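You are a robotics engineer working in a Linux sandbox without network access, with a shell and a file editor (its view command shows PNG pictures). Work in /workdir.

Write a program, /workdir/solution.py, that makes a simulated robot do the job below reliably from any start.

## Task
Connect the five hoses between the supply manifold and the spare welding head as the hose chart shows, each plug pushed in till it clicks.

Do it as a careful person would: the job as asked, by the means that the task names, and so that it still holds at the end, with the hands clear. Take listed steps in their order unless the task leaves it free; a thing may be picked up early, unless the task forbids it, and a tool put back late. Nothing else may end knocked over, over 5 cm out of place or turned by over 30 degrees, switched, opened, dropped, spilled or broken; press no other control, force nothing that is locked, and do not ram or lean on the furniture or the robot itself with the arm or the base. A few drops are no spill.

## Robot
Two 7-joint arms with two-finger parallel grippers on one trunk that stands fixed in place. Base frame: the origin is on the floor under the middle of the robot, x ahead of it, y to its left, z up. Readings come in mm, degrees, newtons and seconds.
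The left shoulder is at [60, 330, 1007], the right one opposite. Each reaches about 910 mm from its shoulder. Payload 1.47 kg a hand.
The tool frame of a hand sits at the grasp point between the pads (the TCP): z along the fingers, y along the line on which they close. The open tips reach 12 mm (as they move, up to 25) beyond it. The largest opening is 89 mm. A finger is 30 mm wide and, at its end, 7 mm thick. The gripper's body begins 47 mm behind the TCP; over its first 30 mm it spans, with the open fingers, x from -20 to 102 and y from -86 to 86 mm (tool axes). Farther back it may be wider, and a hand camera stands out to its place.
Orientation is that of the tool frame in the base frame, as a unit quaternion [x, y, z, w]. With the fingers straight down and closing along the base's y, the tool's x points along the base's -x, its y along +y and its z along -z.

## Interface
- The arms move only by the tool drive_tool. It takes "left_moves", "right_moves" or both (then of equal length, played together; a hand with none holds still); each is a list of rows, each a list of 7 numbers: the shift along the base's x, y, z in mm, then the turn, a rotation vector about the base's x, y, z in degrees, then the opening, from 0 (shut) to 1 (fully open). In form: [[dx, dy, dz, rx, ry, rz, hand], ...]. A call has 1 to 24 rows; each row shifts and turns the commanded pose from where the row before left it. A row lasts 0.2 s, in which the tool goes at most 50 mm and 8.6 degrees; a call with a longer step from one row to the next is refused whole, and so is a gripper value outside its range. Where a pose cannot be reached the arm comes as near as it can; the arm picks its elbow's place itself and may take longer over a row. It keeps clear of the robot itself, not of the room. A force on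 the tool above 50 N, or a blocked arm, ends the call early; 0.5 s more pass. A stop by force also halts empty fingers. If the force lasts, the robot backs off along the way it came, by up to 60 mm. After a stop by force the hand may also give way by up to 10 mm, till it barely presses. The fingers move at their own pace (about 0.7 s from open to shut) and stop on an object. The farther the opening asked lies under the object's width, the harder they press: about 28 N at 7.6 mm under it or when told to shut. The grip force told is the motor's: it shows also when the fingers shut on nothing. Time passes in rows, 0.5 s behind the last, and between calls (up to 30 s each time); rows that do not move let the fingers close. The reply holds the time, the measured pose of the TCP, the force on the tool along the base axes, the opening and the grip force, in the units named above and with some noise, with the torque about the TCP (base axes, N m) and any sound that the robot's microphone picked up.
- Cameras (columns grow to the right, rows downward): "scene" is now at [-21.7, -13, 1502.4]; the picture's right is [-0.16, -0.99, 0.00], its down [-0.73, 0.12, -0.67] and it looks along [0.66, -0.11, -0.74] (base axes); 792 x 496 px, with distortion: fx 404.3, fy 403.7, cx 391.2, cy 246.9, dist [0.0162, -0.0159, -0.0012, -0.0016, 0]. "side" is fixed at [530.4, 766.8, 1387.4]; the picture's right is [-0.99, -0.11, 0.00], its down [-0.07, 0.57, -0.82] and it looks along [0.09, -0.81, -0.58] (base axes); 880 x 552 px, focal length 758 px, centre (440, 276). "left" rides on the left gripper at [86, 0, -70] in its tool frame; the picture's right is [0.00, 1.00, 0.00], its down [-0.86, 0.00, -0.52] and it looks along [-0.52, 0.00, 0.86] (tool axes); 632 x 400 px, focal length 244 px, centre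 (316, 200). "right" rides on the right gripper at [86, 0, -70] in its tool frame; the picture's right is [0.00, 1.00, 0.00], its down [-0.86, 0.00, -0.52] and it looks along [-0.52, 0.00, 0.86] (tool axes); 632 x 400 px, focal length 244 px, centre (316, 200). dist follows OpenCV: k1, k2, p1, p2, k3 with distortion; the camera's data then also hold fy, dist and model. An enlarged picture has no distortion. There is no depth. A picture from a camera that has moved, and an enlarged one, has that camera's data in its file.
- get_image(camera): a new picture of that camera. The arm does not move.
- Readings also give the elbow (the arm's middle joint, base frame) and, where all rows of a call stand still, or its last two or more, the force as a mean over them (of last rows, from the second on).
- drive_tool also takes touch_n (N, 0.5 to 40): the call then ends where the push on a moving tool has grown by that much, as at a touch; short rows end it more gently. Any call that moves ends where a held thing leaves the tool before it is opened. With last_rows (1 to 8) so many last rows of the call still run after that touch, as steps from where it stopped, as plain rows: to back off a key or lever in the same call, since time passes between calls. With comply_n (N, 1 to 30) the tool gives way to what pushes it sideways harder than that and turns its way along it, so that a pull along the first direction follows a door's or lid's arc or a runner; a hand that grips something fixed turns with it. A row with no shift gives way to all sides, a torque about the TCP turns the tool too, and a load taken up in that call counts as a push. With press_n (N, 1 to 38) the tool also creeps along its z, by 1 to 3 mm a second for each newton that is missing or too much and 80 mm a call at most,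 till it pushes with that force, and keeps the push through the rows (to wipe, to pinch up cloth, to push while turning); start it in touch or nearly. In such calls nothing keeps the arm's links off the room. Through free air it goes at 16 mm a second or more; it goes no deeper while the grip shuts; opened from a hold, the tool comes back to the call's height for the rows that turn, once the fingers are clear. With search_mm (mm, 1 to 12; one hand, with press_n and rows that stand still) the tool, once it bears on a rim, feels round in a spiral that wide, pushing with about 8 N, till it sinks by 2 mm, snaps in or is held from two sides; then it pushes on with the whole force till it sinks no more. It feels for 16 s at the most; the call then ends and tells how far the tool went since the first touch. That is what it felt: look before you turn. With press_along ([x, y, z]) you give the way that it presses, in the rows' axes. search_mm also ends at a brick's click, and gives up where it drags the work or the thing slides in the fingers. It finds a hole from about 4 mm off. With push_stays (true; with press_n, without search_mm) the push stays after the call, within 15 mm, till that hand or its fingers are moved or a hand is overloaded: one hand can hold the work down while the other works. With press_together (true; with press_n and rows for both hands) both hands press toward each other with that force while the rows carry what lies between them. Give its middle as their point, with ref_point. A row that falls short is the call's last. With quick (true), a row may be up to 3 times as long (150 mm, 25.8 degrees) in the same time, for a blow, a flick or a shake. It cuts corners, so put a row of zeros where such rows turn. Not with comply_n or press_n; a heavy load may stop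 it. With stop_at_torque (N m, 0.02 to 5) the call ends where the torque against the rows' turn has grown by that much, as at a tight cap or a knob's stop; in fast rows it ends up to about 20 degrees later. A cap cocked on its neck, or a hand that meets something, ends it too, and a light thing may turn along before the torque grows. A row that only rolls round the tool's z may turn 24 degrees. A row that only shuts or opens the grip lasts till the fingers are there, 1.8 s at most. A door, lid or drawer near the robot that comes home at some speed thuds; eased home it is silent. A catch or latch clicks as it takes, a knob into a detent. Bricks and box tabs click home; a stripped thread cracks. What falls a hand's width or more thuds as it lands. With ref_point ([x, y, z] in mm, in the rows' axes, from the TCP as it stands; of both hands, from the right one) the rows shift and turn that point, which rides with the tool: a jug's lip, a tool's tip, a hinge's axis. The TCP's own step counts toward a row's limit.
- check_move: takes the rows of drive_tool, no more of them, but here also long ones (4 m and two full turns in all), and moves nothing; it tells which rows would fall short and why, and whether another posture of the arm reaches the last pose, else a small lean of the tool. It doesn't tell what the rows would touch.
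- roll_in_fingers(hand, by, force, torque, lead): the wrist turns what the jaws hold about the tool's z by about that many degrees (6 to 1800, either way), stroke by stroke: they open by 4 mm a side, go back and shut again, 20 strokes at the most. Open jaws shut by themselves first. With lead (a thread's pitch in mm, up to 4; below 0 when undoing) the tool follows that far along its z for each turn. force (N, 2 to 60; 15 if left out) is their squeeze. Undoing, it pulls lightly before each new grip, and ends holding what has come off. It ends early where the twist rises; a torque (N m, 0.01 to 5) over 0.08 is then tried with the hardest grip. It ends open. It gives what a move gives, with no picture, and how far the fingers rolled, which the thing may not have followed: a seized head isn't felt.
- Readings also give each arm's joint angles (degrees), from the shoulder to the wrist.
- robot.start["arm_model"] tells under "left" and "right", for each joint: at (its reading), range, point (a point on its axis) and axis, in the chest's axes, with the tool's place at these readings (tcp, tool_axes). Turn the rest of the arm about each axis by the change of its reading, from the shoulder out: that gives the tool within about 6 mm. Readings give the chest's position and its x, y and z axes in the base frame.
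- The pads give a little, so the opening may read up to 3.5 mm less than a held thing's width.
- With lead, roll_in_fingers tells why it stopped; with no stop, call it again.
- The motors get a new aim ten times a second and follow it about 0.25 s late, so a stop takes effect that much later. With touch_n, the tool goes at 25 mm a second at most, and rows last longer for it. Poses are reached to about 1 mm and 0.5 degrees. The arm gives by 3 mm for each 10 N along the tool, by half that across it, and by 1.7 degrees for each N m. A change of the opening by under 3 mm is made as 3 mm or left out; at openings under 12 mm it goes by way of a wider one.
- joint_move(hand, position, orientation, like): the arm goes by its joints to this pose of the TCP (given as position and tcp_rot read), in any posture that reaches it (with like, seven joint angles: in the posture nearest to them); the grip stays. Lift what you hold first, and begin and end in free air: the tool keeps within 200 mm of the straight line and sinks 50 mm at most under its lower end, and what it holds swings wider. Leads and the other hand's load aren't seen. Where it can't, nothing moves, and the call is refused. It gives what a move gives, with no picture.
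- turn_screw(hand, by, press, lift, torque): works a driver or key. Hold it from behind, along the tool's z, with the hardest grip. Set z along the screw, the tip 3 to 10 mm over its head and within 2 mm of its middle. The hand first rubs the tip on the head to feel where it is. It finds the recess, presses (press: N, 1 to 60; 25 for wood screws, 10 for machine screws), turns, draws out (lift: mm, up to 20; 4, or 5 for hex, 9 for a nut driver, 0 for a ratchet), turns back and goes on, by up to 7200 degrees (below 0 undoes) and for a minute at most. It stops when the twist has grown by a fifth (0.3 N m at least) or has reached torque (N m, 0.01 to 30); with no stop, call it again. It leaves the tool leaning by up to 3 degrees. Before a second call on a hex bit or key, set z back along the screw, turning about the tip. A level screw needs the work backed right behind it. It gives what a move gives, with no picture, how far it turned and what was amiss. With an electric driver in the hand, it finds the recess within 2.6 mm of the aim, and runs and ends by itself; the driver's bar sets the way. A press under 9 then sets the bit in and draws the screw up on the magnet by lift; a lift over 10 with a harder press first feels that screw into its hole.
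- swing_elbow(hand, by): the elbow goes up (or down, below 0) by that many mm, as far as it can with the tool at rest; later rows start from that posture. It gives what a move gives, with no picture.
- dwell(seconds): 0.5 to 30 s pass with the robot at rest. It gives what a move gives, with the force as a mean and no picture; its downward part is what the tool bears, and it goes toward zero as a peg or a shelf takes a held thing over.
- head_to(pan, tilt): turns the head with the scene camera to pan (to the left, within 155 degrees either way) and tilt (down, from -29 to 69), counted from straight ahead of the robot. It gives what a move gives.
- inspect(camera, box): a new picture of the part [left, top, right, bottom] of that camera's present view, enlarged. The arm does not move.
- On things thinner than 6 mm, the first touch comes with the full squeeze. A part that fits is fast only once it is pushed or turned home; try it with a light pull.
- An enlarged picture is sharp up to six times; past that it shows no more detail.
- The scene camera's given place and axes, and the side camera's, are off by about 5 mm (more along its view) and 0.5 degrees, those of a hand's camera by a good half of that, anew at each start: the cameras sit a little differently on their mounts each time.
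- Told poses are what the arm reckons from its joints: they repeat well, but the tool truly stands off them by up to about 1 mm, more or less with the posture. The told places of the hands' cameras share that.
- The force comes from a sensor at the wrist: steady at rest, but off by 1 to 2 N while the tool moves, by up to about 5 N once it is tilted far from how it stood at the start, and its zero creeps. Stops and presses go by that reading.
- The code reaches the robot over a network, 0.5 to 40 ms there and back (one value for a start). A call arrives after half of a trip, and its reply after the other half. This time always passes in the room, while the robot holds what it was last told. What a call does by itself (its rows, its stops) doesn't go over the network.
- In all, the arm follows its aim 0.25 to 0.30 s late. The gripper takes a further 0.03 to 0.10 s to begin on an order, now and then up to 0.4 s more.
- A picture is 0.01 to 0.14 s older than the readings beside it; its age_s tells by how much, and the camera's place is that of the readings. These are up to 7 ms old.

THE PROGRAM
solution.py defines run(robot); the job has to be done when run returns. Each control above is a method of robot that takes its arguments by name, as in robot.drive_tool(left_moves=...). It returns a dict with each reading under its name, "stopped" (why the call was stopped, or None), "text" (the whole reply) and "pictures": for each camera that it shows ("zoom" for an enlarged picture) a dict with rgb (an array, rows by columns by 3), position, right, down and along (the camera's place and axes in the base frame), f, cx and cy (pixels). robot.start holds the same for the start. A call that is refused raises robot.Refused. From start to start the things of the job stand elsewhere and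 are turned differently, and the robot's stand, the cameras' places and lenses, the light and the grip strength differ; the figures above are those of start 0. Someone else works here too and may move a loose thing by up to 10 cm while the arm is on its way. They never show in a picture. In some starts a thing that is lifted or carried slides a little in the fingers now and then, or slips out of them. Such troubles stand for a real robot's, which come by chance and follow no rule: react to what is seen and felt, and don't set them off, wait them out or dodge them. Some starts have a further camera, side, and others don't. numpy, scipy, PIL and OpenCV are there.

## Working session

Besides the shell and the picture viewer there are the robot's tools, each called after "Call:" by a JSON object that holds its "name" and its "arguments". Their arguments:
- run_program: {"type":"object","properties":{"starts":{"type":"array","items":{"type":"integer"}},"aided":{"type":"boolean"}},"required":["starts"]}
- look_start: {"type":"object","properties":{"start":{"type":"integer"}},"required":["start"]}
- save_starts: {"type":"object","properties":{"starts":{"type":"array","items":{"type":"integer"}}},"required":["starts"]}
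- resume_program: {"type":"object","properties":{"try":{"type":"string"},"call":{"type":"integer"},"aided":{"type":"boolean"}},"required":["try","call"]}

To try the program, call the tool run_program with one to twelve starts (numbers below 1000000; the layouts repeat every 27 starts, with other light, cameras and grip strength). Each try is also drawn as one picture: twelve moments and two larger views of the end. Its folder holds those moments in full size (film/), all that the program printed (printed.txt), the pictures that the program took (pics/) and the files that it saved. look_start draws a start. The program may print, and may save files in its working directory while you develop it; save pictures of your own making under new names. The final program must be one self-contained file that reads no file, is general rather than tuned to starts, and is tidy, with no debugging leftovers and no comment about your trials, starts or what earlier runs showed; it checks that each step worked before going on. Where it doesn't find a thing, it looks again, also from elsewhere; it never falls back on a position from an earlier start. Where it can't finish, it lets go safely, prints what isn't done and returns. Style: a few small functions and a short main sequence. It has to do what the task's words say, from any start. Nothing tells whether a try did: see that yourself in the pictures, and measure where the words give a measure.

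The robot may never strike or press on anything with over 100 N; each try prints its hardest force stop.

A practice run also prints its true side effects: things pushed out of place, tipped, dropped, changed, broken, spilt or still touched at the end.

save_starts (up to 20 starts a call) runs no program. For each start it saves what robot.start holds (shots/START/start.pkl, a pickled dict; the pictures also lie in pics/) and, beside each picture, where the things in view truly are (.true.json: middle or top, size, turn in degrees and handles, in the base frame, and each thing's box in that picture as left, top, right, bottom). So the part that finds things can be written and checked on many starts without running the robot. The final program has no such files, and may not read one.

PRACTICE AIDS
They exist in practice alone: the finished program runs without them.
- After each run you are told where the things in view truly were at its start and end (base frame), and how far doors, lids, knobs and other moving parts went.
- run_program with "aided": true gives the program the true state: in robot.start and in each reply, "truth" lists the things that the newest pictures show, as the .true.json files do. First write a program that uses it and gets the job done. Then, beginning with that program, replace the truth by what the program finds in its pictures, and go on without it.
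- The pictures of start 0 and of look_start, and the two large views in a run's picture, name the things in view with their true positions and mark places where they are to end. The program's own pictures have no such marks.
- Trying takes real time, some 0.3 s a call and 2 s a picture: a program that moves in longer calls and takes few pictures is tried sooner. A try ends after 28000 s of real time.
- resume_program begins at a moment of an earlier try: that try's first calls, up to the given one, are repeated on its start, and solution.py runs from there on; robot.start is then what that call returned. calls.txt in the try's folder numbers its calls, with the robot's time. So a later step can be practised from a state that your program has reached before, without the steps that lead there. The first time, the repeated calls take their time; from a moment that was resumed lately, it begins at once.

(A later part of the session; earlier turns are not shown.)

```bash
cd /workdir && wc -l parts/* && cat parts/10_base.py parts/20_ports.py
```

```text
  229 parts/10_base.py
   66 parts/20_ports.py
   86 parts/30_plugs.py
  125 parts/40_arm.py
  125 parts/50_cell.py
  367 parts/60_steps.py
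   62 parts/90_dev.py
 1060 total
"""Connect the five hoses between the welding head and the supply manifold.

One hand takes a hose off the table and hoists it, the other takes the plug that hangs at its far end. Each hand then
feels its plug into the port on its own side and pushes till it clicks. Last, all ports are checked from above.
Lengths are in mm and angles in degrees, in the base frame unless said otherwise.
"""
from collections import namedtuple
from contextlib import suppress
from itertools import product

import cv2
import numpy as np
from scipy import ndimage
from scipy.optimize import least_squares
from scipy.spatial.transform import Rotation

# The left hand serves the welding head, the right hand the manifold. Ports are listed from left to right.
PORT_LABELS = {"left": ["NOZZLE", "COOL IN", "COOL OUT", "PURGE", "CROSS JET"],
               "right": ["WATER OUT", "WATER BACK", "ARGON", "JET AIR", "DRY AIR"]}
CHART = {"blue": {"left": "COOL IN", "right": "WATER OUT"},
         "red": {"left": "COOL OUT", "right": "WATER BACK"},
         "green": {"left": "NOZZLE", "right": "ARGON"},
         "yellow": {"left": "CROSS JET", "right": "JET AIR"},
         "white": {"left": "PURGE", "right": "DRY AIR"}}
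SIDE = {"left": 1, "right": -1}
SHOULDER = {"left": np.array([60, 330, 1007]), "right": np.array([60, -330, 1007])}

TABLE_Z = 740
TABLE_BROWN = np.array([95.0, 68.0, 54.0])
PORT_Z = TABLE_Z + 58
PORT_STEPS = 48 * np.arange(2, -3, -1)
HOSE_WIDTH, SLEEVE_WIDTH, SLEEVE_LENGTH, TIP_LENGTH = 6, 14, 28, 14
X, Y, Z = np.eye(3)

# Boxes round the solid parts of each block, from the mouth of its middle port: (inward, left, up).
SOLIDS = {"left": [((8, -131, -40), (82, 131, 42)), ((10, 131, -38), (80, 220, 38)), ((22, -186, -26), (68, -131, 24))],
          "right": [((8, -135, -40), (100, 135, 42))]}

# Grids of points on the fingers, the knuckles and the camera of a hand, from its fingertips, in the tool's axes.
HAND_OUTLINE = [([-16, 0, 16], range(-45, 46, 15), [-50]), ([-25, 0, 34], range(-63, 64, 21), [-65, -90]),
                ([55, 80, 108], [-20, 20], [-80])]

FULL_OPEN, GRIP_OPEN = 89, 25
FINGER_WIDTH, FINGER_REACH = 30, 25  # the latter of the nearly shut fingertips beyond the TCP
WRIST_BEHIND, WRIST_ASIDE, ARM_LENGTH = 247, 76, 635  # the wrist from the TCP, and at most from the shoulder
CAMERA_MOUNT = np.array([86.0, 0.0, -70.0])
REST_POSTURE = [-20, -32, -6, 140, -3, 71, -25]
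TILTS = (12, 0, 25)  # of the fingers on a level plug: the first is the best, the last reaches farthest

HOIST_X, HANGING_Z = 610, 950  # about where the far plug of a hoisted hose is to hang
FULL_HANG, HALF_HOSE = 520, 260  # of that plug below a hand that holds the other plug; from a plug to the hose's bend
SEATED_GAP, LOOSE_GAP = 1, 4  # seen between sleeve and port: under the first a plug is home, over the second it is not

HOSE_GRIP_COST, COVERED_COST, HOOK_COST, REDO_COST, SWAP_COST = 6, 10, 12, 12, 1
RANK = {"blue": 0, "red": 0, "yellow": 0, "green": 1, "white": 2}  # long spans stand in the air, so they go on last
MAX_TRIES = 40

Block = namedtuple("Block", "mouths axis")  # of the five ports, and the way into them
Plug = namedtuple("Plug", "centre axis score")  # middle of the sleeve, direction of the tip
Spot = namedtuple("Spot", "cost colour hand tips rotation plug hang", defaults=[None, FULL_HANG])  # no plug: on the hose


class Setback(Exception):
    """A step did not work; the hands let go and the job goes on from a new look."""


# ---------------------------------------------------------------- geometry

def unit(v):
    return v / np.linalg.norm(v, axis=-1, keepdims=True)


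def distance(a, b):
    return np.linalg.norm(a - b, axis=-1)


def dot(a, b):
    return (a * b).sum(-1, keepdims=True)


def turn(axis, degrees):
    return Rotation.from_rotvec(axis * degrees, degrees=True)


def heading(degrees):
    a = np.radians(degrees)
    return np.stack([np.cos(a), np.sin(a), 0 * a], -1)


def bearing(v):
    return np.degrees(np.arctan2(v[..., 1], v[..., 0]))


def directions(angles):
    """Unit vectors for pairs of dip and bearing."""
    return Rotation.from_euler("yz", angles.reshape(-1, 2), degrees=True).apply(X)


def nearest_turn(degrees, to):
    return degrees + 360 * round((to - degrees) / 360)


def grid(*ranges):
    return np.stack(np.meshgrid(*ranges, indexing="ij"), -1).astype(float)


def level_patch(centre, half_x, half_y, step=2):
    return centre + grid(np.arange(-half_x, half_x + 1, step), np.arange(-half_y, half_y + 1, step), [0])[:, :, 0]


def around(centre, axis, offsets, normal=Z):
    """Points at (along, across) offsets from each centre, in the plane of its axis square to the normal."""
    across = unit(np.cross(normal, axis))
    offsets = np.reshape(offsets, (-1, 2))
    return centre[..., None, :] + axis[..., None, :] * offsets[:, :1] + across[..., None, :] * offsets[:, 1:]


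def tool(azimuth=0, tilt=0, roll=0):
    """Fingers down with the hand camera towards the azimuth; tilt swings the fingertips that way too."""
    return turn(Z, azimuth) * turn(X, roll) * turn(Y, -tilt) * turn(X, 180)


def azimuth_of(rotation):
    return bearing(rotation.apply(Y)) + 90


def sleeve_grip(plug, tilt):
    """Place of the fingertips and turn of the tool on a lying plug; the front of the sleeve stays free."""
    azimuth, half = bearing(plug.axis), FINGER_WIDTH / 2 * heading(tilt)
    return plug.centre + (10 - half[0]) * heading(azimuth) + (half[1] - SLEEVE_WIDTH / 2) * Z, tool(azimuth, tilt)


def hanging_grip(plug, way):
    """The same on a hanging plug, with the fingers coming along a level way and not from below."""
    frame = Rotation.align_vectors([plug.axis, way], [X, -Z], weights=[np.inf, 1])[0]
    rotation = frame * tool(0, np.clip(np.degrees(np.arcsin(plug.axis @ way)), TILTS[0], 40))
    return plug.centre + frame.apply([8.5, 0, -3]) - FINGER_WIDTH / 2 * rotation.apply(X), rotation


def tcp(tips, rotation):
    return tips - FINGER_REACH * rotation.apply(Z)


def reach_cost(hand, position, rotation):
    """Grows as the arm has to stretch for this pose of the TCP, without bound where it cannot."""
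    fingers = rotation.apply(Z)
    wrist = position - WRIST_BEHIND * fingers - SHOULDER[hand]
    stretch = np.hypot(wrist @ fingers, np.linalg.norm(np.cross(wrist, fingers)) - WRIST_ASIDE)
    return max(0, 2 + (stretch - ARM_LENGTH) / 30) if stretch < ARM_LENGTH else np.inf


def wrist_azimuth(hand, position, rotation):
    """The azimuth of a pose as the wrist reaches it, and how far that is from the middle of the wrist's range."""
    middle = bearing(position - SHOULDER[hand]) - 22 * SIDE[hand]
    azimuth = nearest_turn(azimuth_of(rotation), middle)
    return azimuth, abs(azimuth - middle)


def port_pose(mouth, axis, held):
    """The pose that puts the tip of a held plug at a port's mouth."""
    upright = tool(bearing(axis))
    rotation = Rotation.align_vectors([axis], [upright.apply(held.axis)])[0] * upright
    return mouth - (SLEEVE_LENGTH / 2 + TIP_LENGTH) * axis - rotation.apply(held.centre), rotation


def to_tool(plug, position, rotation):
    return plug._replace(centre=rotation.inv().apply(plug.centre - position), axis=rotation.inv().apply(plug.axis))


def to_base(plug, position, rotation):
    return plug._replace(centre=position + rotation.apply(plug.centre), axis=rotation.apply(plug.axis))


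# ---------------------------------------------------------------- pictures

def ramp(value, low, high):
    return np.clip((value - low) / (high - low), 0, 1)


def colour_layers(raw, balance, spread):
    """How much each pixel looks like each hose, any hose, bare metal and the table.

    Colours fade where they are overexposed, so they spread by some pixels into glare.
    """
    rgb = raw * balance
    r, g, b = np.moveaxis(rgb, -1, 0)
    low, high = rgb.min(-1), rgb.max(-1)
    grey = ramp(b / (r + 10), 0.64, 0.78) * ramp(low / (high + 10), 0.55, 0.7)
    layers = {"blue": ramp((b - np.maximum(r, g)) / (b + 25), 0.1, 0.28),
              "green": ramp((g - np.maximum(r, b)) / (g + 25), 0.0, 0.18),
              "red": ramp((r - g - 1.5 * abs(g - b)) / (r + 25), 0.15, 0.36),
              "yellow": ramp((g - b - 1.5 * abs(r - g)) / (r + 25), 0.06, 0.24)}
    pale_yellow = ramp(raw[..., :2].min(-1), 232, 246) * ramp(raw[..., 1] - raw[..., 2], 4, 14)
    layers["yellow"] = np.maximum(layers["yellow"], pale_yellow * ndimage.maximum_filter(layers["yellow"], spread))
    for colour, channel in (("yellow", 1), ("blue", 2)):
        layers[colour] = np.maximum(layers[colour], ramp(raw[..., channel], 235, 248) * ndimage.grey_closing(layers[colour], spread))
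    layers["white"] = grey * ramp(low, 65, 100) * (1 - layers["yellow"])
    hose = np.maximum.reduce(list(layers.values()))
    return {**layers, "hose": hose, "metal": grey * ramp(low, 35, 60),
            "table": ramp((r - b) / (r + 25), 0.12, 0.22) * (1 - hose)}


class Picture:
    """A picture whose layers are read at points in space."""

    def __init__(self, data, shift=0):
        self.origin = np.array(data["position"]) + shift
        self.axes = np.array([data["right"], data["down"], data["along"]])
        self.f, self.middle = data["f"], np.array([data["cx"], data["cy"]]) - 0.5
        rgb = cv2.GaussianBlur(np.asarray(data["rgb"], np.float32), (0, 0), 0.7)
        self.layers = dict(zip("rgb", np.moveaxis(rgb, -1, 0)))
        table = grid(np.arange(480, 760, 5), np.arange(-520, 520, 5), [TABLE_Z])
        seen = np.stack([self.read(channel, table) for channel in "rgb"], -1).reshape(-1, 3)
        brown = seen[(seen[:, 0] > 1.25 * seen[:, 2] + 8) & (seen[:, 1] < 1.8 * seen[:, 2])]
        balance = TABLE_BROWN / np.median(brown, 0) if len(brown) > 20 else 1
        self.layers.update(colour_layers(rgb, np.float32(balance), int(12 * self.f / (self.origin[2] - TABLE_Z))))

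    def pixel(self, points):
        local = (points - self.origin) @ self.axes.T
        return self.middle + self.f * local[..., :2] / np.maximum(local[..., 2:], 1e-3)

    def box(self, points):
        """The part of the picture that holds these points."""
        pixels = np.clip(self.pixel(points).reshape(-1, 2), 0, self.layers["r"].shape[::-1])
        return [int(value) for value in (*pixels.min(0), *pixels.max(0))]

    def read(self, layer, points):
        columns, rows = np.moveaxis(self.pixel(points), -1, 0)
        return ndimage.map_coordinates(self.layers[layer], [rows, columns], order=1)


def camera_error(picture, position, rotation, gap):
    """How far the hand camera sits from its told place (tool axes), from the outline of the open fingers."""
    inner, outer = gap / 2, gap / 2 + 7.5
    edges = [((15, y, 12), X) for y in np.linspace(inner + 2.5, outer - 1.5, 8)]
    edges += [((x, inner, 10.5), -Y) for x in np.linspace(-12, 12, 8)]
    edges += [((15, outer, z), Y) for z in np.linspace(-6, 9, 8)]
    points, outward = (np.concatenate([part, np.multiply(part, [1, -1, 1])]) for part in zip(*edges))
    best = np.zeros(3)
    for step in (1.0, 0.25):
        errors = best + grid(*[np.arange(-9, 10) * step] * 3).reshape(-1, 3)
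        inside, outside = (position + rotation.apply(points + side * outward) - rotation.apply(errors)[:, None]
                           for side in (-0.7 * step, 0.7 * step))
        contrast = np.log((picture.read("r", outside) + 10) / (picture.read("r", inside) + 10))
        best = errors[np.argmax(np.tanh(2 * contrast).sum(1))]
    return best


def find_row(pictures, side):
    """The rough middle of a row of five blue collars on one side of the table, or None."""
    points = grid(np.arange(600, 880, 1.5), side * np.arange(-130, 480, 1.5), [PORT_Z])[:, :, 0]
    blue, table = (np.max([picture.read(layer, points) for picture in pictures], 0) for layer in ("blue", "table"))
    spots = np.minimum(ndimage.gaussian_filter(blue, 2.5), 0.6) - ndimage.uniform_filter(blue, (5, 31))
    spots = ndimage.maximum_filter(spots - ndimage.uniform_filter(table, (9, 31)), 3)
    rows = sum(np.roll(spots, round(step / 1.5), 1) for step in PORT_STEPS) * (side * points[..., 1] > 0)
    return points.reshape(-1, 3)[rows.argmax()] if rows.max() > 0.7 else None


def bore_likeness(picture, places):
    """How much each place looks like a port's mouth: a dark bore in a bright rim in a blue collar."""
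    circle = heading(np.arange(0, 360, 20.0))[:, [2, 0, 1]]
    places = places[..., None, :]
    rim, bore, core = (picture.read("b", places + radius * circle) for radius in (5.0, 3.5, 1.5))
    contrast = np.tanh(np.log((rim + 20) / ((bore + core) / 2 + 20))).mean(-1)
    return contrast * ramp(picture.read("blue", places + 7 * circle).mean(-1), 0.1, 0.5)


def find_bores(picture, rough):
    """Lines of sight (port index, origin, direction) to the bores of the row near a rough middle."""
    rows = level_patch(rough, 36, 20, 1).reshape(-1, 1, 3) + PORT_STEPS[:, None] * Y
    row = rows[np.clip(bore_likeness(picture, rows), 0, 1).sum(1).argmax()]
    for index, place in enumerate(row):
        for step in (0.5, 0.08):
            places = place + grid([0], *[np.arange(-10, 11) * step] * 2).reshape(-1, 3)
            likeness = bore_likeness(picture, places)
            place = places[likeness.argmax()]
        if likeness.max() > 0.3:
            yield index, picture.origin, unit(place - picture.origin)


def fit_ports(pictures, rough):
    """The block whose row of ports lies near a rough place, or None if too few bores are clear."""
    sights = [sight for picture in pictures for sight in find_bores(picture, rough)]
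    if len({k for k, _, _ in sights}) < 3:
        return None
    index, origins, rays = (np.array(column) for column in zip(*sights))

    def mouths(row):
        return row[:3] + PORT_STEPS[:, None] * heading(row[3] + 90)

    def misses(row):
        return np.cross(mouths(row)[index] - origins, rays).ravel()

    fit = least_squares(misses, [*rough, 0], loss="cauchy", f_scale=0.4)
    return Block(mouths(fit.x), heading(fit.x[3]))
```

```bash
cd /workdir && cat parts/30_plugs.py
```

```text
def find_plugs(pictures, colour, points, axes, least=0.72):
    """Plugs of a colour on a grid of points (2 mm apart in each level) and along any of the axes, best first."""
    blob = np.min([ndimage.gaussian_filter(picture.read(colour, points), 2.2, axes=(0, 1)) for picture in pictures], 0)
    peaks = points[(blob > least) & (blob > ndimage.maximum_filter(blob, 5) - 0.03)
                   & (ndimage.uniform_filter(blob, 25, axes=(0, 1)) < 0.55)]
    peaks = peaks[::len(peaks) * len(axes) // 100000 + 1]
    centres, axes = np.broadcast_arrays(peaks[:, None], axes)
    parts = [(colour, [-11, -6, 0, 6, 11], [-5.5, -5, 0, 5, 5.5], 0.6), (colour, [-8, 0, 8], [-10.5, 10.5], -0.35),
             ("metal", [19, 22, 25], [0], 0.15), ("metal", [-18], [0], 0.1), (colour, [-20, 20], [-7.5, 7.5], -0.25),
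             (colour, [-27, -32, -37], [-1.5, 1.5], 0.2), (colour, [33, 38], [-1.5, 1.5], -0.2)]
    scores = np.mean([sum(weight * picture.read(layer, around(centres, axes, grid(along, across), picture.origin - centres)).mean(-1)
                          for layer, along, across, weight in parts) for picture in pictures], 0)
    plugs = []
    while scores.size and scores.max() > least:
        i, j = np.unravel_index(scores.argmax(), scores.shape)
        plugs.append(Plug(centres[i, j], axes[i, j], scores[i, j]))
        scores[np.linalg.norm(peaks - peaks[i], axis=1) < 12] = 0
    return plugs


def fit_sleeve(pictures, colour, plug, gripped=False):
    """The plug moved till its sleeve fits the outline in the pictures; the score is the share of edges that agree.

    Fingers leave only the sleeve's front and its two rims in sight, so a gripped plug is shifted but not turned.
    """
    sides = [(along, 7.03 * side, 0, 0, side) for along in np.linspace(10 if gripped else -11, 12.5, 7) for side in (1, -1)]
    rims = [(13.85 * end, across * side, np.sqrt(6.4 ** 2 - across ** 2), end, 0)
            for end, across in ((1, 5.2), (1, 5.7), (-1, 5.3), (-1, 2), (-1, 0.7)) for side in (1, -1)]
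    along, aside, height, end, side = np.array(sides + rims).T[..., None]
    origins = np.array([picture.origin for picture in pictures])[:, None]
    centre, axis = plug.centre, plug.axis
    for reach, layers in ((6, [colour]), (3, [colour]), (1.2, "rgb"), (0.6, "rgb"), (0.6, "rgb")):
        across = unit(np.cross(origins - centre, axis))
        facing = np.sign(dot(origins - centre, axis))  # the tip or the hose hides the middle of the nearer rim
        points, outward = centre + facing * along * axis + aside * across, facing * end * axis + side * across
        points = points + height * np.sign(dot(points - origins, outward)) * np.cross(axis, across)
        steps = np.arange(-reach, reach, 0.02)
        lines = points[:, :, None] + steps[:, None] * outward[:, :, None]
        profiles = [[picture.read(layer, line) for picture, line in zip(pictures, lines)] for layer in layers]
        slopes = ndimage.gaussian_filter1d(profiles, 8 * reach, order=1, mode="nearest")
        shifts = steps[(np.linalg.norm(slopes, axis=0) if layers == "rgb" else -slopes[0]).argmax(-1), None]
        rays = unit(points - origins)
        normals = outward - dot(outward, rays) * rays
        effect = np.concatenate([normals, facing * along / 14 * normals * (not gripped)], -1).reshape(-1, 6)
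        wanted = (shifts * dot(outward, normals)).ravel()
        change = np.zeros(6)
        for strictness in range(8):
            weighted = effect.T / (1 + ((effect @ change - wanted) / reach * strictness) ** 2)
            change = np.linalg.solve(weighted @ effect + 0.01 * reach ** 2 * np.eye(6), weighted @ wanted)
        centre, axis = centre + change[:3], unit(axis + change[3:] / 14)
    return Plug(centre, axis, np.mean(abs(effect @ change - wanted) < 0.3))


def seat_gap(picture, colour, mouth, axis):
    """How far the plug in a port stands out from its seat, seen from above; None if the port is empty."""
    view = picture.origin - mouth
    backs = around(mouth - SLEEVE_LENGTH * axis, axis, grid(np.arange(-13, 3, 0.2), np.arange(-3, 3.1, 0.5)), view)
    body, inside, outside = (picture.read(colour, around(backs, axis, grid(along, [-5.7, 5.7]), view)).mean(-1)
                             for along in ([6, 11, 16, 21], [0.3, 0.7, 1.5, 3], [-0.3, -0.7, -1.5, -3]))
    scores = body * (inside - outside)
    return (mouth - backs[scores.argmax()]) @ axis - SLEEVE_LENGTH if scores.max() > 0.3 else None


def find_hose(picture, colour, points):
    """Places on a grid of points (2 mm apart) where the hose lies free, each with its direction."""
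    ridge = ndimage.gaussian_filter(picture.read(colour, points), 1.5)
    crest = (ridge == ndimage.maximum_filter(ridge, (1, 5))) | (ridge == ndimage.maximum_filter(ridge, (5, 1)))
    centres, ways = np.broadcast_arrays(points[crest & (ridge > 0.45) & (ridge < 0.95), None], heading(np.arange(0, 180, 7.5)))
    scores = (picture.read(colour, around(centres, ways, grid(np.arange(-12, 13, 4), [-2, 2]))).mean(-1)
              * picture.read("table", around(centres, ways, grid([-10, 0, 10], [-11, 11]))).mean(-1))
    pieces = np.flatnonzero(scores.max(1, initial=0) > 0.6)
    return [(centres[i, 0], ways[i, scores[i].argmax()]) for i in pieces[::len(pieces) // 60 + 1]]


def hose_pieces(pictures, colour, points):
    """Numbers for the unbroken lengths of a hose on a grid of points (2 mm apart), zero elsewhere."""
    labels = ndimage.label(np.max([picture.read(colour, points) for picture in pictures], 0) > 0.6)[0]
    long = [False] + [max(labels[box].shape) > 19 for box in ndimage.find_objects(labels)]
    return labels * np.array(long)[labels]


def cuts(upper, lower):
    """How often one hose lies across another, from the pieces of both."""
    return max(0, np.count_nonzero(np.unique(lower[ndimage.maximum_filter(upper, 7) > 0])) - 1)
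```

```bash
cd /workdir && cat parts/40_arm.py parts/50_cell.py
```

```text
# ---------------------------------------------------------------- the arms

def drive(rows, **options):
    """Play rows of shifts and turns for one arm or both; returns the last reply, which tells of any stop."""
    robot, count = next((arm.robot, len(own)) for arm, own in rows.items())
    for first in range(0, count, 24):
        reply = robot.drive_tool(**{arm.name + "_moves": [[*row, arm.opening / FULL_OPEN] for row in own[first:first + 24].tolist()]
                                    for arm, own in rows.items()}, **options)
        for arm in rows:
            arm.note(reply)
        if reply["stopped"]:
            break
    return reply


def move(poses, step=40, slack=6, **options):
    """Take one arm or both straight to their poses; a stop or a miss is a setback."""
    rows = {arm: arm.route(*pose, 20) for arm, pose in poses.items()}
    shift, swing = np.max([np.linalg.norm(own.reshape(-1, 2, 3), axis=2).max(0) for own in rows.values()], 0)
    count = int(20 * max(shift / step, swing / min(7, step / 2))) + 1
    reply = drive({arm: arm.route(*pose, count) for arm, pose in poses.items()}, **options)
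    for arm, (position, _) in poses.items():
        if reply["stopped"] or np.linalg.norm(position - arm.position) > slack:
            raise Setback(f"the {arm.name} hand did not arrive ({reply['stopped'] or 'out of reach'})")


def carry(poses, slack=np.inf):
    """Move with a hose or a plug in the fingers, stopping where it catches."""
    move(poses, step=10, slack=slack, touch_n=7)
    for arm in poses:
        if arm.gap < 3:
            raise Setback(f"the hose slipped from the {arm.name} hand")


class Arm:
    """Moves, grip and camera of one hand. Its azimuth counts on through whole turns of the wrist."""

    def __init__(self, robot, name):
        self.robot, self.name, self.side = robot, name, SIDE[name]
        self.opening, self.camera_error = FULL_OPEN, np.zeros(3)
        self.plug = None  # the plug in the fingers, in the tool's axes
        self.azimuth = self.side * robot.start[name + "_joint angles"][6]
        self.note(robot.start)
        self.first_view = Picture(robot.start["pictures"][name]), self.position, self.rotation

    def note(self, reply):
        self.position = np.array(reply[self.name + "_position"])
        self.rotation = Rotation.from_quat(reply[self.name + "_tcp_rot"])
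        self.gap = reply[self.name + "_finger_gap"]
        self.joints = np.array(reply[self.name + "_joint angles"])
        self.azimuth = nearest_turn(azimuth_of(self.rotation), self.azimuth)

    def route(self, position, rotation, count):
        """So many rows that lead straight to a pose, the wrist turning the way that its range allows."""
        rotation = self.rotation if rotation is None else rotation
        azimuth = nearest_turn(azimuth_of(rotation), self.azimuth)
        if abs(azimuth - self.azimuth) > 50:
            azimuth = wrist_azimuth(self.name, position, rotation)[0]
        lean = turn(Z, -self.azimuth) * self.rotation
        swing = (turn(Z, -azimuth) * rotation * lean.inv()).as_rotvec(degrees=True)
        parts = np.linspace(0, 1, count + 1)[:, None]
        poses = turn(Z, self.azimuth + parts * (azimuth - self.azimuth)) * turn(swing, parts) * lean
        return np.c_[np.tile((position - self.position) / count, (count, 1)), (poses[1:] * poses[:-1].inv()).as_rotvec(degrees=True)]

    def shift(self, shifts, **options):
        return drive({self: np.c_[shifts, np.zeros_like(shifts)]}, **options)

    def move(self, position, rotation=None, **options):
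        move({self: (position, rotation)}, **options)

    def carry(self, position, rotation=None):
        carry({self: (position, rotation)})

    def grip(self, opening):
        self.opening, self.plug = opening, None
        self.shift(np.zeros((1, 3)))

    def hold(self, plug, colour):
        """Shut the fingers on the sleeve of a plug."""
        self.grip(0)
        if not 13.2 < self.gap < 15.5:
            raise Setback(f"the fingers closed to {self.gap} mm instead of on the {colour} plug")
        held = to_tool(plug, self.position, self.rotation)
        self.plug = Plug(held.centre * [1, 0, 1], unit(held.axis * [1, 0, 1]), held.score)

    def withdraw(self):
        """Open a little and back out along the fingers; if a hose catches on a knuckle, step aside from it."""
        self.grip(max(GRIP_OPEN, self.opening))
        goal = self.position - 90 * self.rotation.apply(Z)
        for aside in (0, 40, -40):
            with suppress(Setback):
                self.move(goal + aside * self.rotation.apply(Y), step=10, slack=np.inf, touch_n=7)
                return
            with suppress(Setback):
                self.move(self.position + 10 * self.rotation.apply(Z), step=5, touch_n=7)

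    def park(self):
        """Rise clear of the work and go where the head camera sees the whole table."""
        if self.position[2] < 890:
            self.move(np.r_[self.position[:2], 900], step=25, slack=np.inf)
        self.opening = FULL_OPEN
        self.move(np.array([340, 480 * self.side, 1000]), tool(), slack=np.inf)
        if abs(self.joints - REST_POSTURE).max() > 45:
            with suppress(self.robot.Refused):
                self.note(self.robot.joint_move(hand=self.name, position=self.position.tolist(),
                                                orientation=tool().as_quat().tolist(), like=REST_POSTURE))
                self.azimuth = 0

    def retire(self):
        if self.opening < FULL_OPEN:
            self.withdraw()
        with suppress(Setback):
            self.park()

    def look(self, points=None):
        """A picture from the hand camera, enlarged round the points if there are any."""
        if points is None:
            data = self.robot.get_image(camera=self.name)["pictures"][self.name]
        else:
            picture, position, rotation = self.first_view
            box = picture.box(position + (rotation * self.rotation.inv()).apply(points.reshape(-1, 3) - self.position))
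            data = self.robot.inspect(camera=self.name, box=box)["pictures"]["zoom"]
        return Picture(data, self.rotation.apply(self.camera_error))


# ---------------------------------------------------------------- the table and where to grip

class Bench:
    """The two blocks, which ports are filled, and the search for places to grip."""

    def __init__(self, blocks):
        self.blocks = blocks
        self.outline = np.concatenate([grid(*part).reshape(-1, 3) for part in HAND_OUTLINE])
        self.plugged = {}  # by (colour, side) for the plugs in their ports: whether they are home
        self.tried = []  # spots that have not led to a connection
        self.ends = {}  # by colour, where the loose plugs were last seen
        self.covered = {}  # by colour, for the hoses under others: their points, and the unbroken lengths these are on

    def port(self, colour, side):
        block = self.blocks[side]
        return block.mouths[PORT_LABELS[side].index(CHART[colour][side])], block.axis

    def open_sides(self, colour):
        return [side for side in SIDE if (colour, side) not in self.plugged]

    def solid(self, points, margin):
        """Whether any of the points lies in a block or in a connected plug."""
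        boxes = [(block.mouths[2], block.axis, box) for side, block in self.blocks.items() for box in SOLIDS[side]]
        boxes += [(*self.port(*end), ((-40, -7, -7), (8, 7, 7))) for end in self.plugged]
        for origin, axis, (low, high) in boxes:
            local = (points - origin) @ np.array([axis, [-axis[1], axis[0], 0], Z]).T
            if ((local > np.subtract(low, margin)) & (local < np.add(high, margin))).all(-1).any():
                return True
        return False

    def hidden(self, picture, point):
        return self.solid(point + np.arange(0, 200, 3)[:, None] * unit(picture.origin - point), 2)

    def pose_cost(self, hand, tips, rotation):
        """What it costs the arm and the wrist to put the fingertips there; infinite if the hand has no room."""
        position = tcp(tips, rotation)
        if self.solid(tips + rotation.apply(self.outline), 5):
            return np.inf
        return reach_cost(hand, position, rotation) + max(0, wrist_azimuth(hand, position, rotation)[1] - 140) / 20

    def hooks(self, colour, point):
        """Whether the hose runs under another between a point and its bend, so that it would lift that one too."""
        if colour not in self.covered or not self.ends[colour]:
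            return False
        points, pieces = self.covered[colour]
        same = pieces == pieces[distance(points, point).argmin()]
        last = points[same][distance(points[same], np.mean(self.ends[colour], 0)).argmax()]
        return (distance(points[~same], last) < 25).any()

    def rate(self, picture, colour, hand, tips, rotation, width):
        """The spot for a grip on something that wide: dearer if the fingers meet anything or catch another hose."""
        place, way = np.r_[tips[:2], TABLE_Z + 3], unit(rotation.apply(X) * [1, 1, 0])
        across = np.outer([1, -1], np.linspace(width / 2 + 6, GRIP_OPEN / 2 + 9, 4)).ravel()
        pads = around(place, way, grid(np.arange(-18, 19, 3), across))
        clutter = np.maximum(picture.read("hose", pads), picture.read("metal", pads)).mean()
        reach = around(place + (width / 2 - 3) * Z, way, grid(np.arange(-27, 1.5 * width + 19, 2), [-16, -12, 12, 16]))
        others = min(0.08, (picture.read("hose", reach) - picture.read(colour, reach) > 0.7).mean())
        repeats = sum(3 if np.linalg.norm(spot.tips - tips) < 30 else 0.7 for spot in self.tried if spot.colour == colour)
        cost = 30 * clutter + 100 * others + 8 * (1 - picture.read("table", pads).mean()) + repeats
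        cost += HOOK_COST * self.hooks(colour, place) + self.pose_cost(hand, tips, rotation)
        return Spot(cost, colour, hand, tips, rotation)

    def loose_plugs(self, picture, colour, area):
        plugs = find_plugs([picture], colour, area + 7 * Z, heading(np.arange(0, 360, 7.5)))
        return [plug for plug in plugs if not self.hidden(picture, plug.centre)]

    def sleeve_spots(self, picture, colour, area):
        """Grips on loose plugs. A hose keeps its bend, so it lies best if the plugs do not swap sides."""
        for plug, hand, tilt in product(self.loose_plugs(picture, colour, area), self.open_sides(colour), TILTS):
            spot = self.rate(picture, colour, hand, *sleeve_grip(plug, tilt), SLEEVE_WIDTH)
            swapped = any(SIDE[hand] * np.cross(plug.axis, end - plug.centre)[2] > 15 for end in self.ends[colour])
            extra = SWAP_COST * swapped + COVERED_COST * (colour in self.covered) + 25 * max(0, 1 - plug.score)
            yield spot._replace(cost=spot.cost + extra + abs(tilt - TILTS[0]) / 10, plug=plug)

    def hose_spots(self, picture, colour, area):
        """Grips on the hose, with the camera towards its nearer end. Held by its bend, it cannot hook on others."""
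        for (point, way), hand, sign in product(find_hose(picture, colour, area + 3 * Z), SIDE, (1, -1)):
            to_end = min((end - point for end in self.ends[colour]), key=np.linalg.norm, default=200 * sign * way)
            if sign * way @ to_end < 0 or self.hidden(picture, point):
                continue
            for lean in (0, 8, 15):
                rotation = turn(Y, -lean) * tool(bearing(sign * way))
                tips = np.r_[point[:2], TABLE_Z + abs(rotation.as_matrix()[2, :2]) @ [FINGER_WIDTH / 2, GRIP_OPEN / 2 + 7]]
                if self.pose_cost(hand, tips, rotation) < np.inf:
                    spot = self.rate(picture, colour, hand, tips, rotation, HOSE_WIDTH)
                    to_bend = abs(HALF_HOSE - np.linalg.norm(to_end))
                    extra = HOSE_GRIP_COST + to_bend / 30 + (lean / 10) ** 2
                    yield spot._replace(cost=spot.cost + extra, hang=min(HALF_HOSE + 60 + to_bend, FULL_HANG))
                    break

    def seated_spot(self, colour, side):
        """The grip on a connected plug, to begin its hose anew."""
        mouth, axis = self.port(colour, side)
        plug = Plug(mouth - SLEEVE_LENGTH / 2 * axis, axis, 1)
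        return Spot(REDO_COST, colour, side, *sleeve_grip(plug, TILTS[0]), plug)

    def spots(self, pictures, colour, area):
        found = [spot for picture in pictures for spot in self.sleeve_spots(picture, colour, area)]
        if len(self.open_sides(colour)) == 2 and all(spot.cost > HOSE_GRIP_COST for spot in found):
            found += [spot for picture in pictures for spot in self.hose_spots(picture, colour, area)]
        return [spot for spot in found if spot.cost < np.inf]

    def best_spot(self, pictures):
        """Where to grip next: first a hose that is half done, then one on top, one over the edge, one far back."""
        area, loose = level_patch(np.array([660, 0, TABLE_Z]), 220, 560), list(filter(self.open_sides, CHART))
        before_blocks = area[area[:, 0, 0] < 724] + 5 * Z
        pieces = {colour: hose_pieces(pictures, colour, before_blocks) for colour in CHART}
        self.covered = {colour: (before_blocks[own > 0], own[own > 0]) for colour, own in pieces.items()
                        if any(cuts(pieces[other], own) for other in CHART if other != colour)}

        def urgency(spot):
            failures, own = sum(earlier.colour == spot.colour for earlier in self.tried), pieces[spot.colour]
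            hooks = self.hooks(spot.colour, spot.tips)
            buried = any(cuts(pieces[other], own) > (0 if hooks else cuts(own, pieces[other]))
                         for other in loose if other != spot.colour)
            return failures // 4, len(self.open_sides(spot.colour)), buried, RANK[spot.colour], not own[:8].any(), -spot.tips[0]

        choices = []
        for colour in loose:
            self.ends[colour] = [plug.centre for picture in pictures for plug in self.loose_plugs(picture, colour, area)[:2]]
            spots = self.spots(pictures, colour, area) + [self.seated_spot(*end) for end in self.plugged if end[0] == colour]
            choices += sorted(spots, key=lambda spot: spot.cost)[:1]
        return min(choices, default=None, key=urgency)
```

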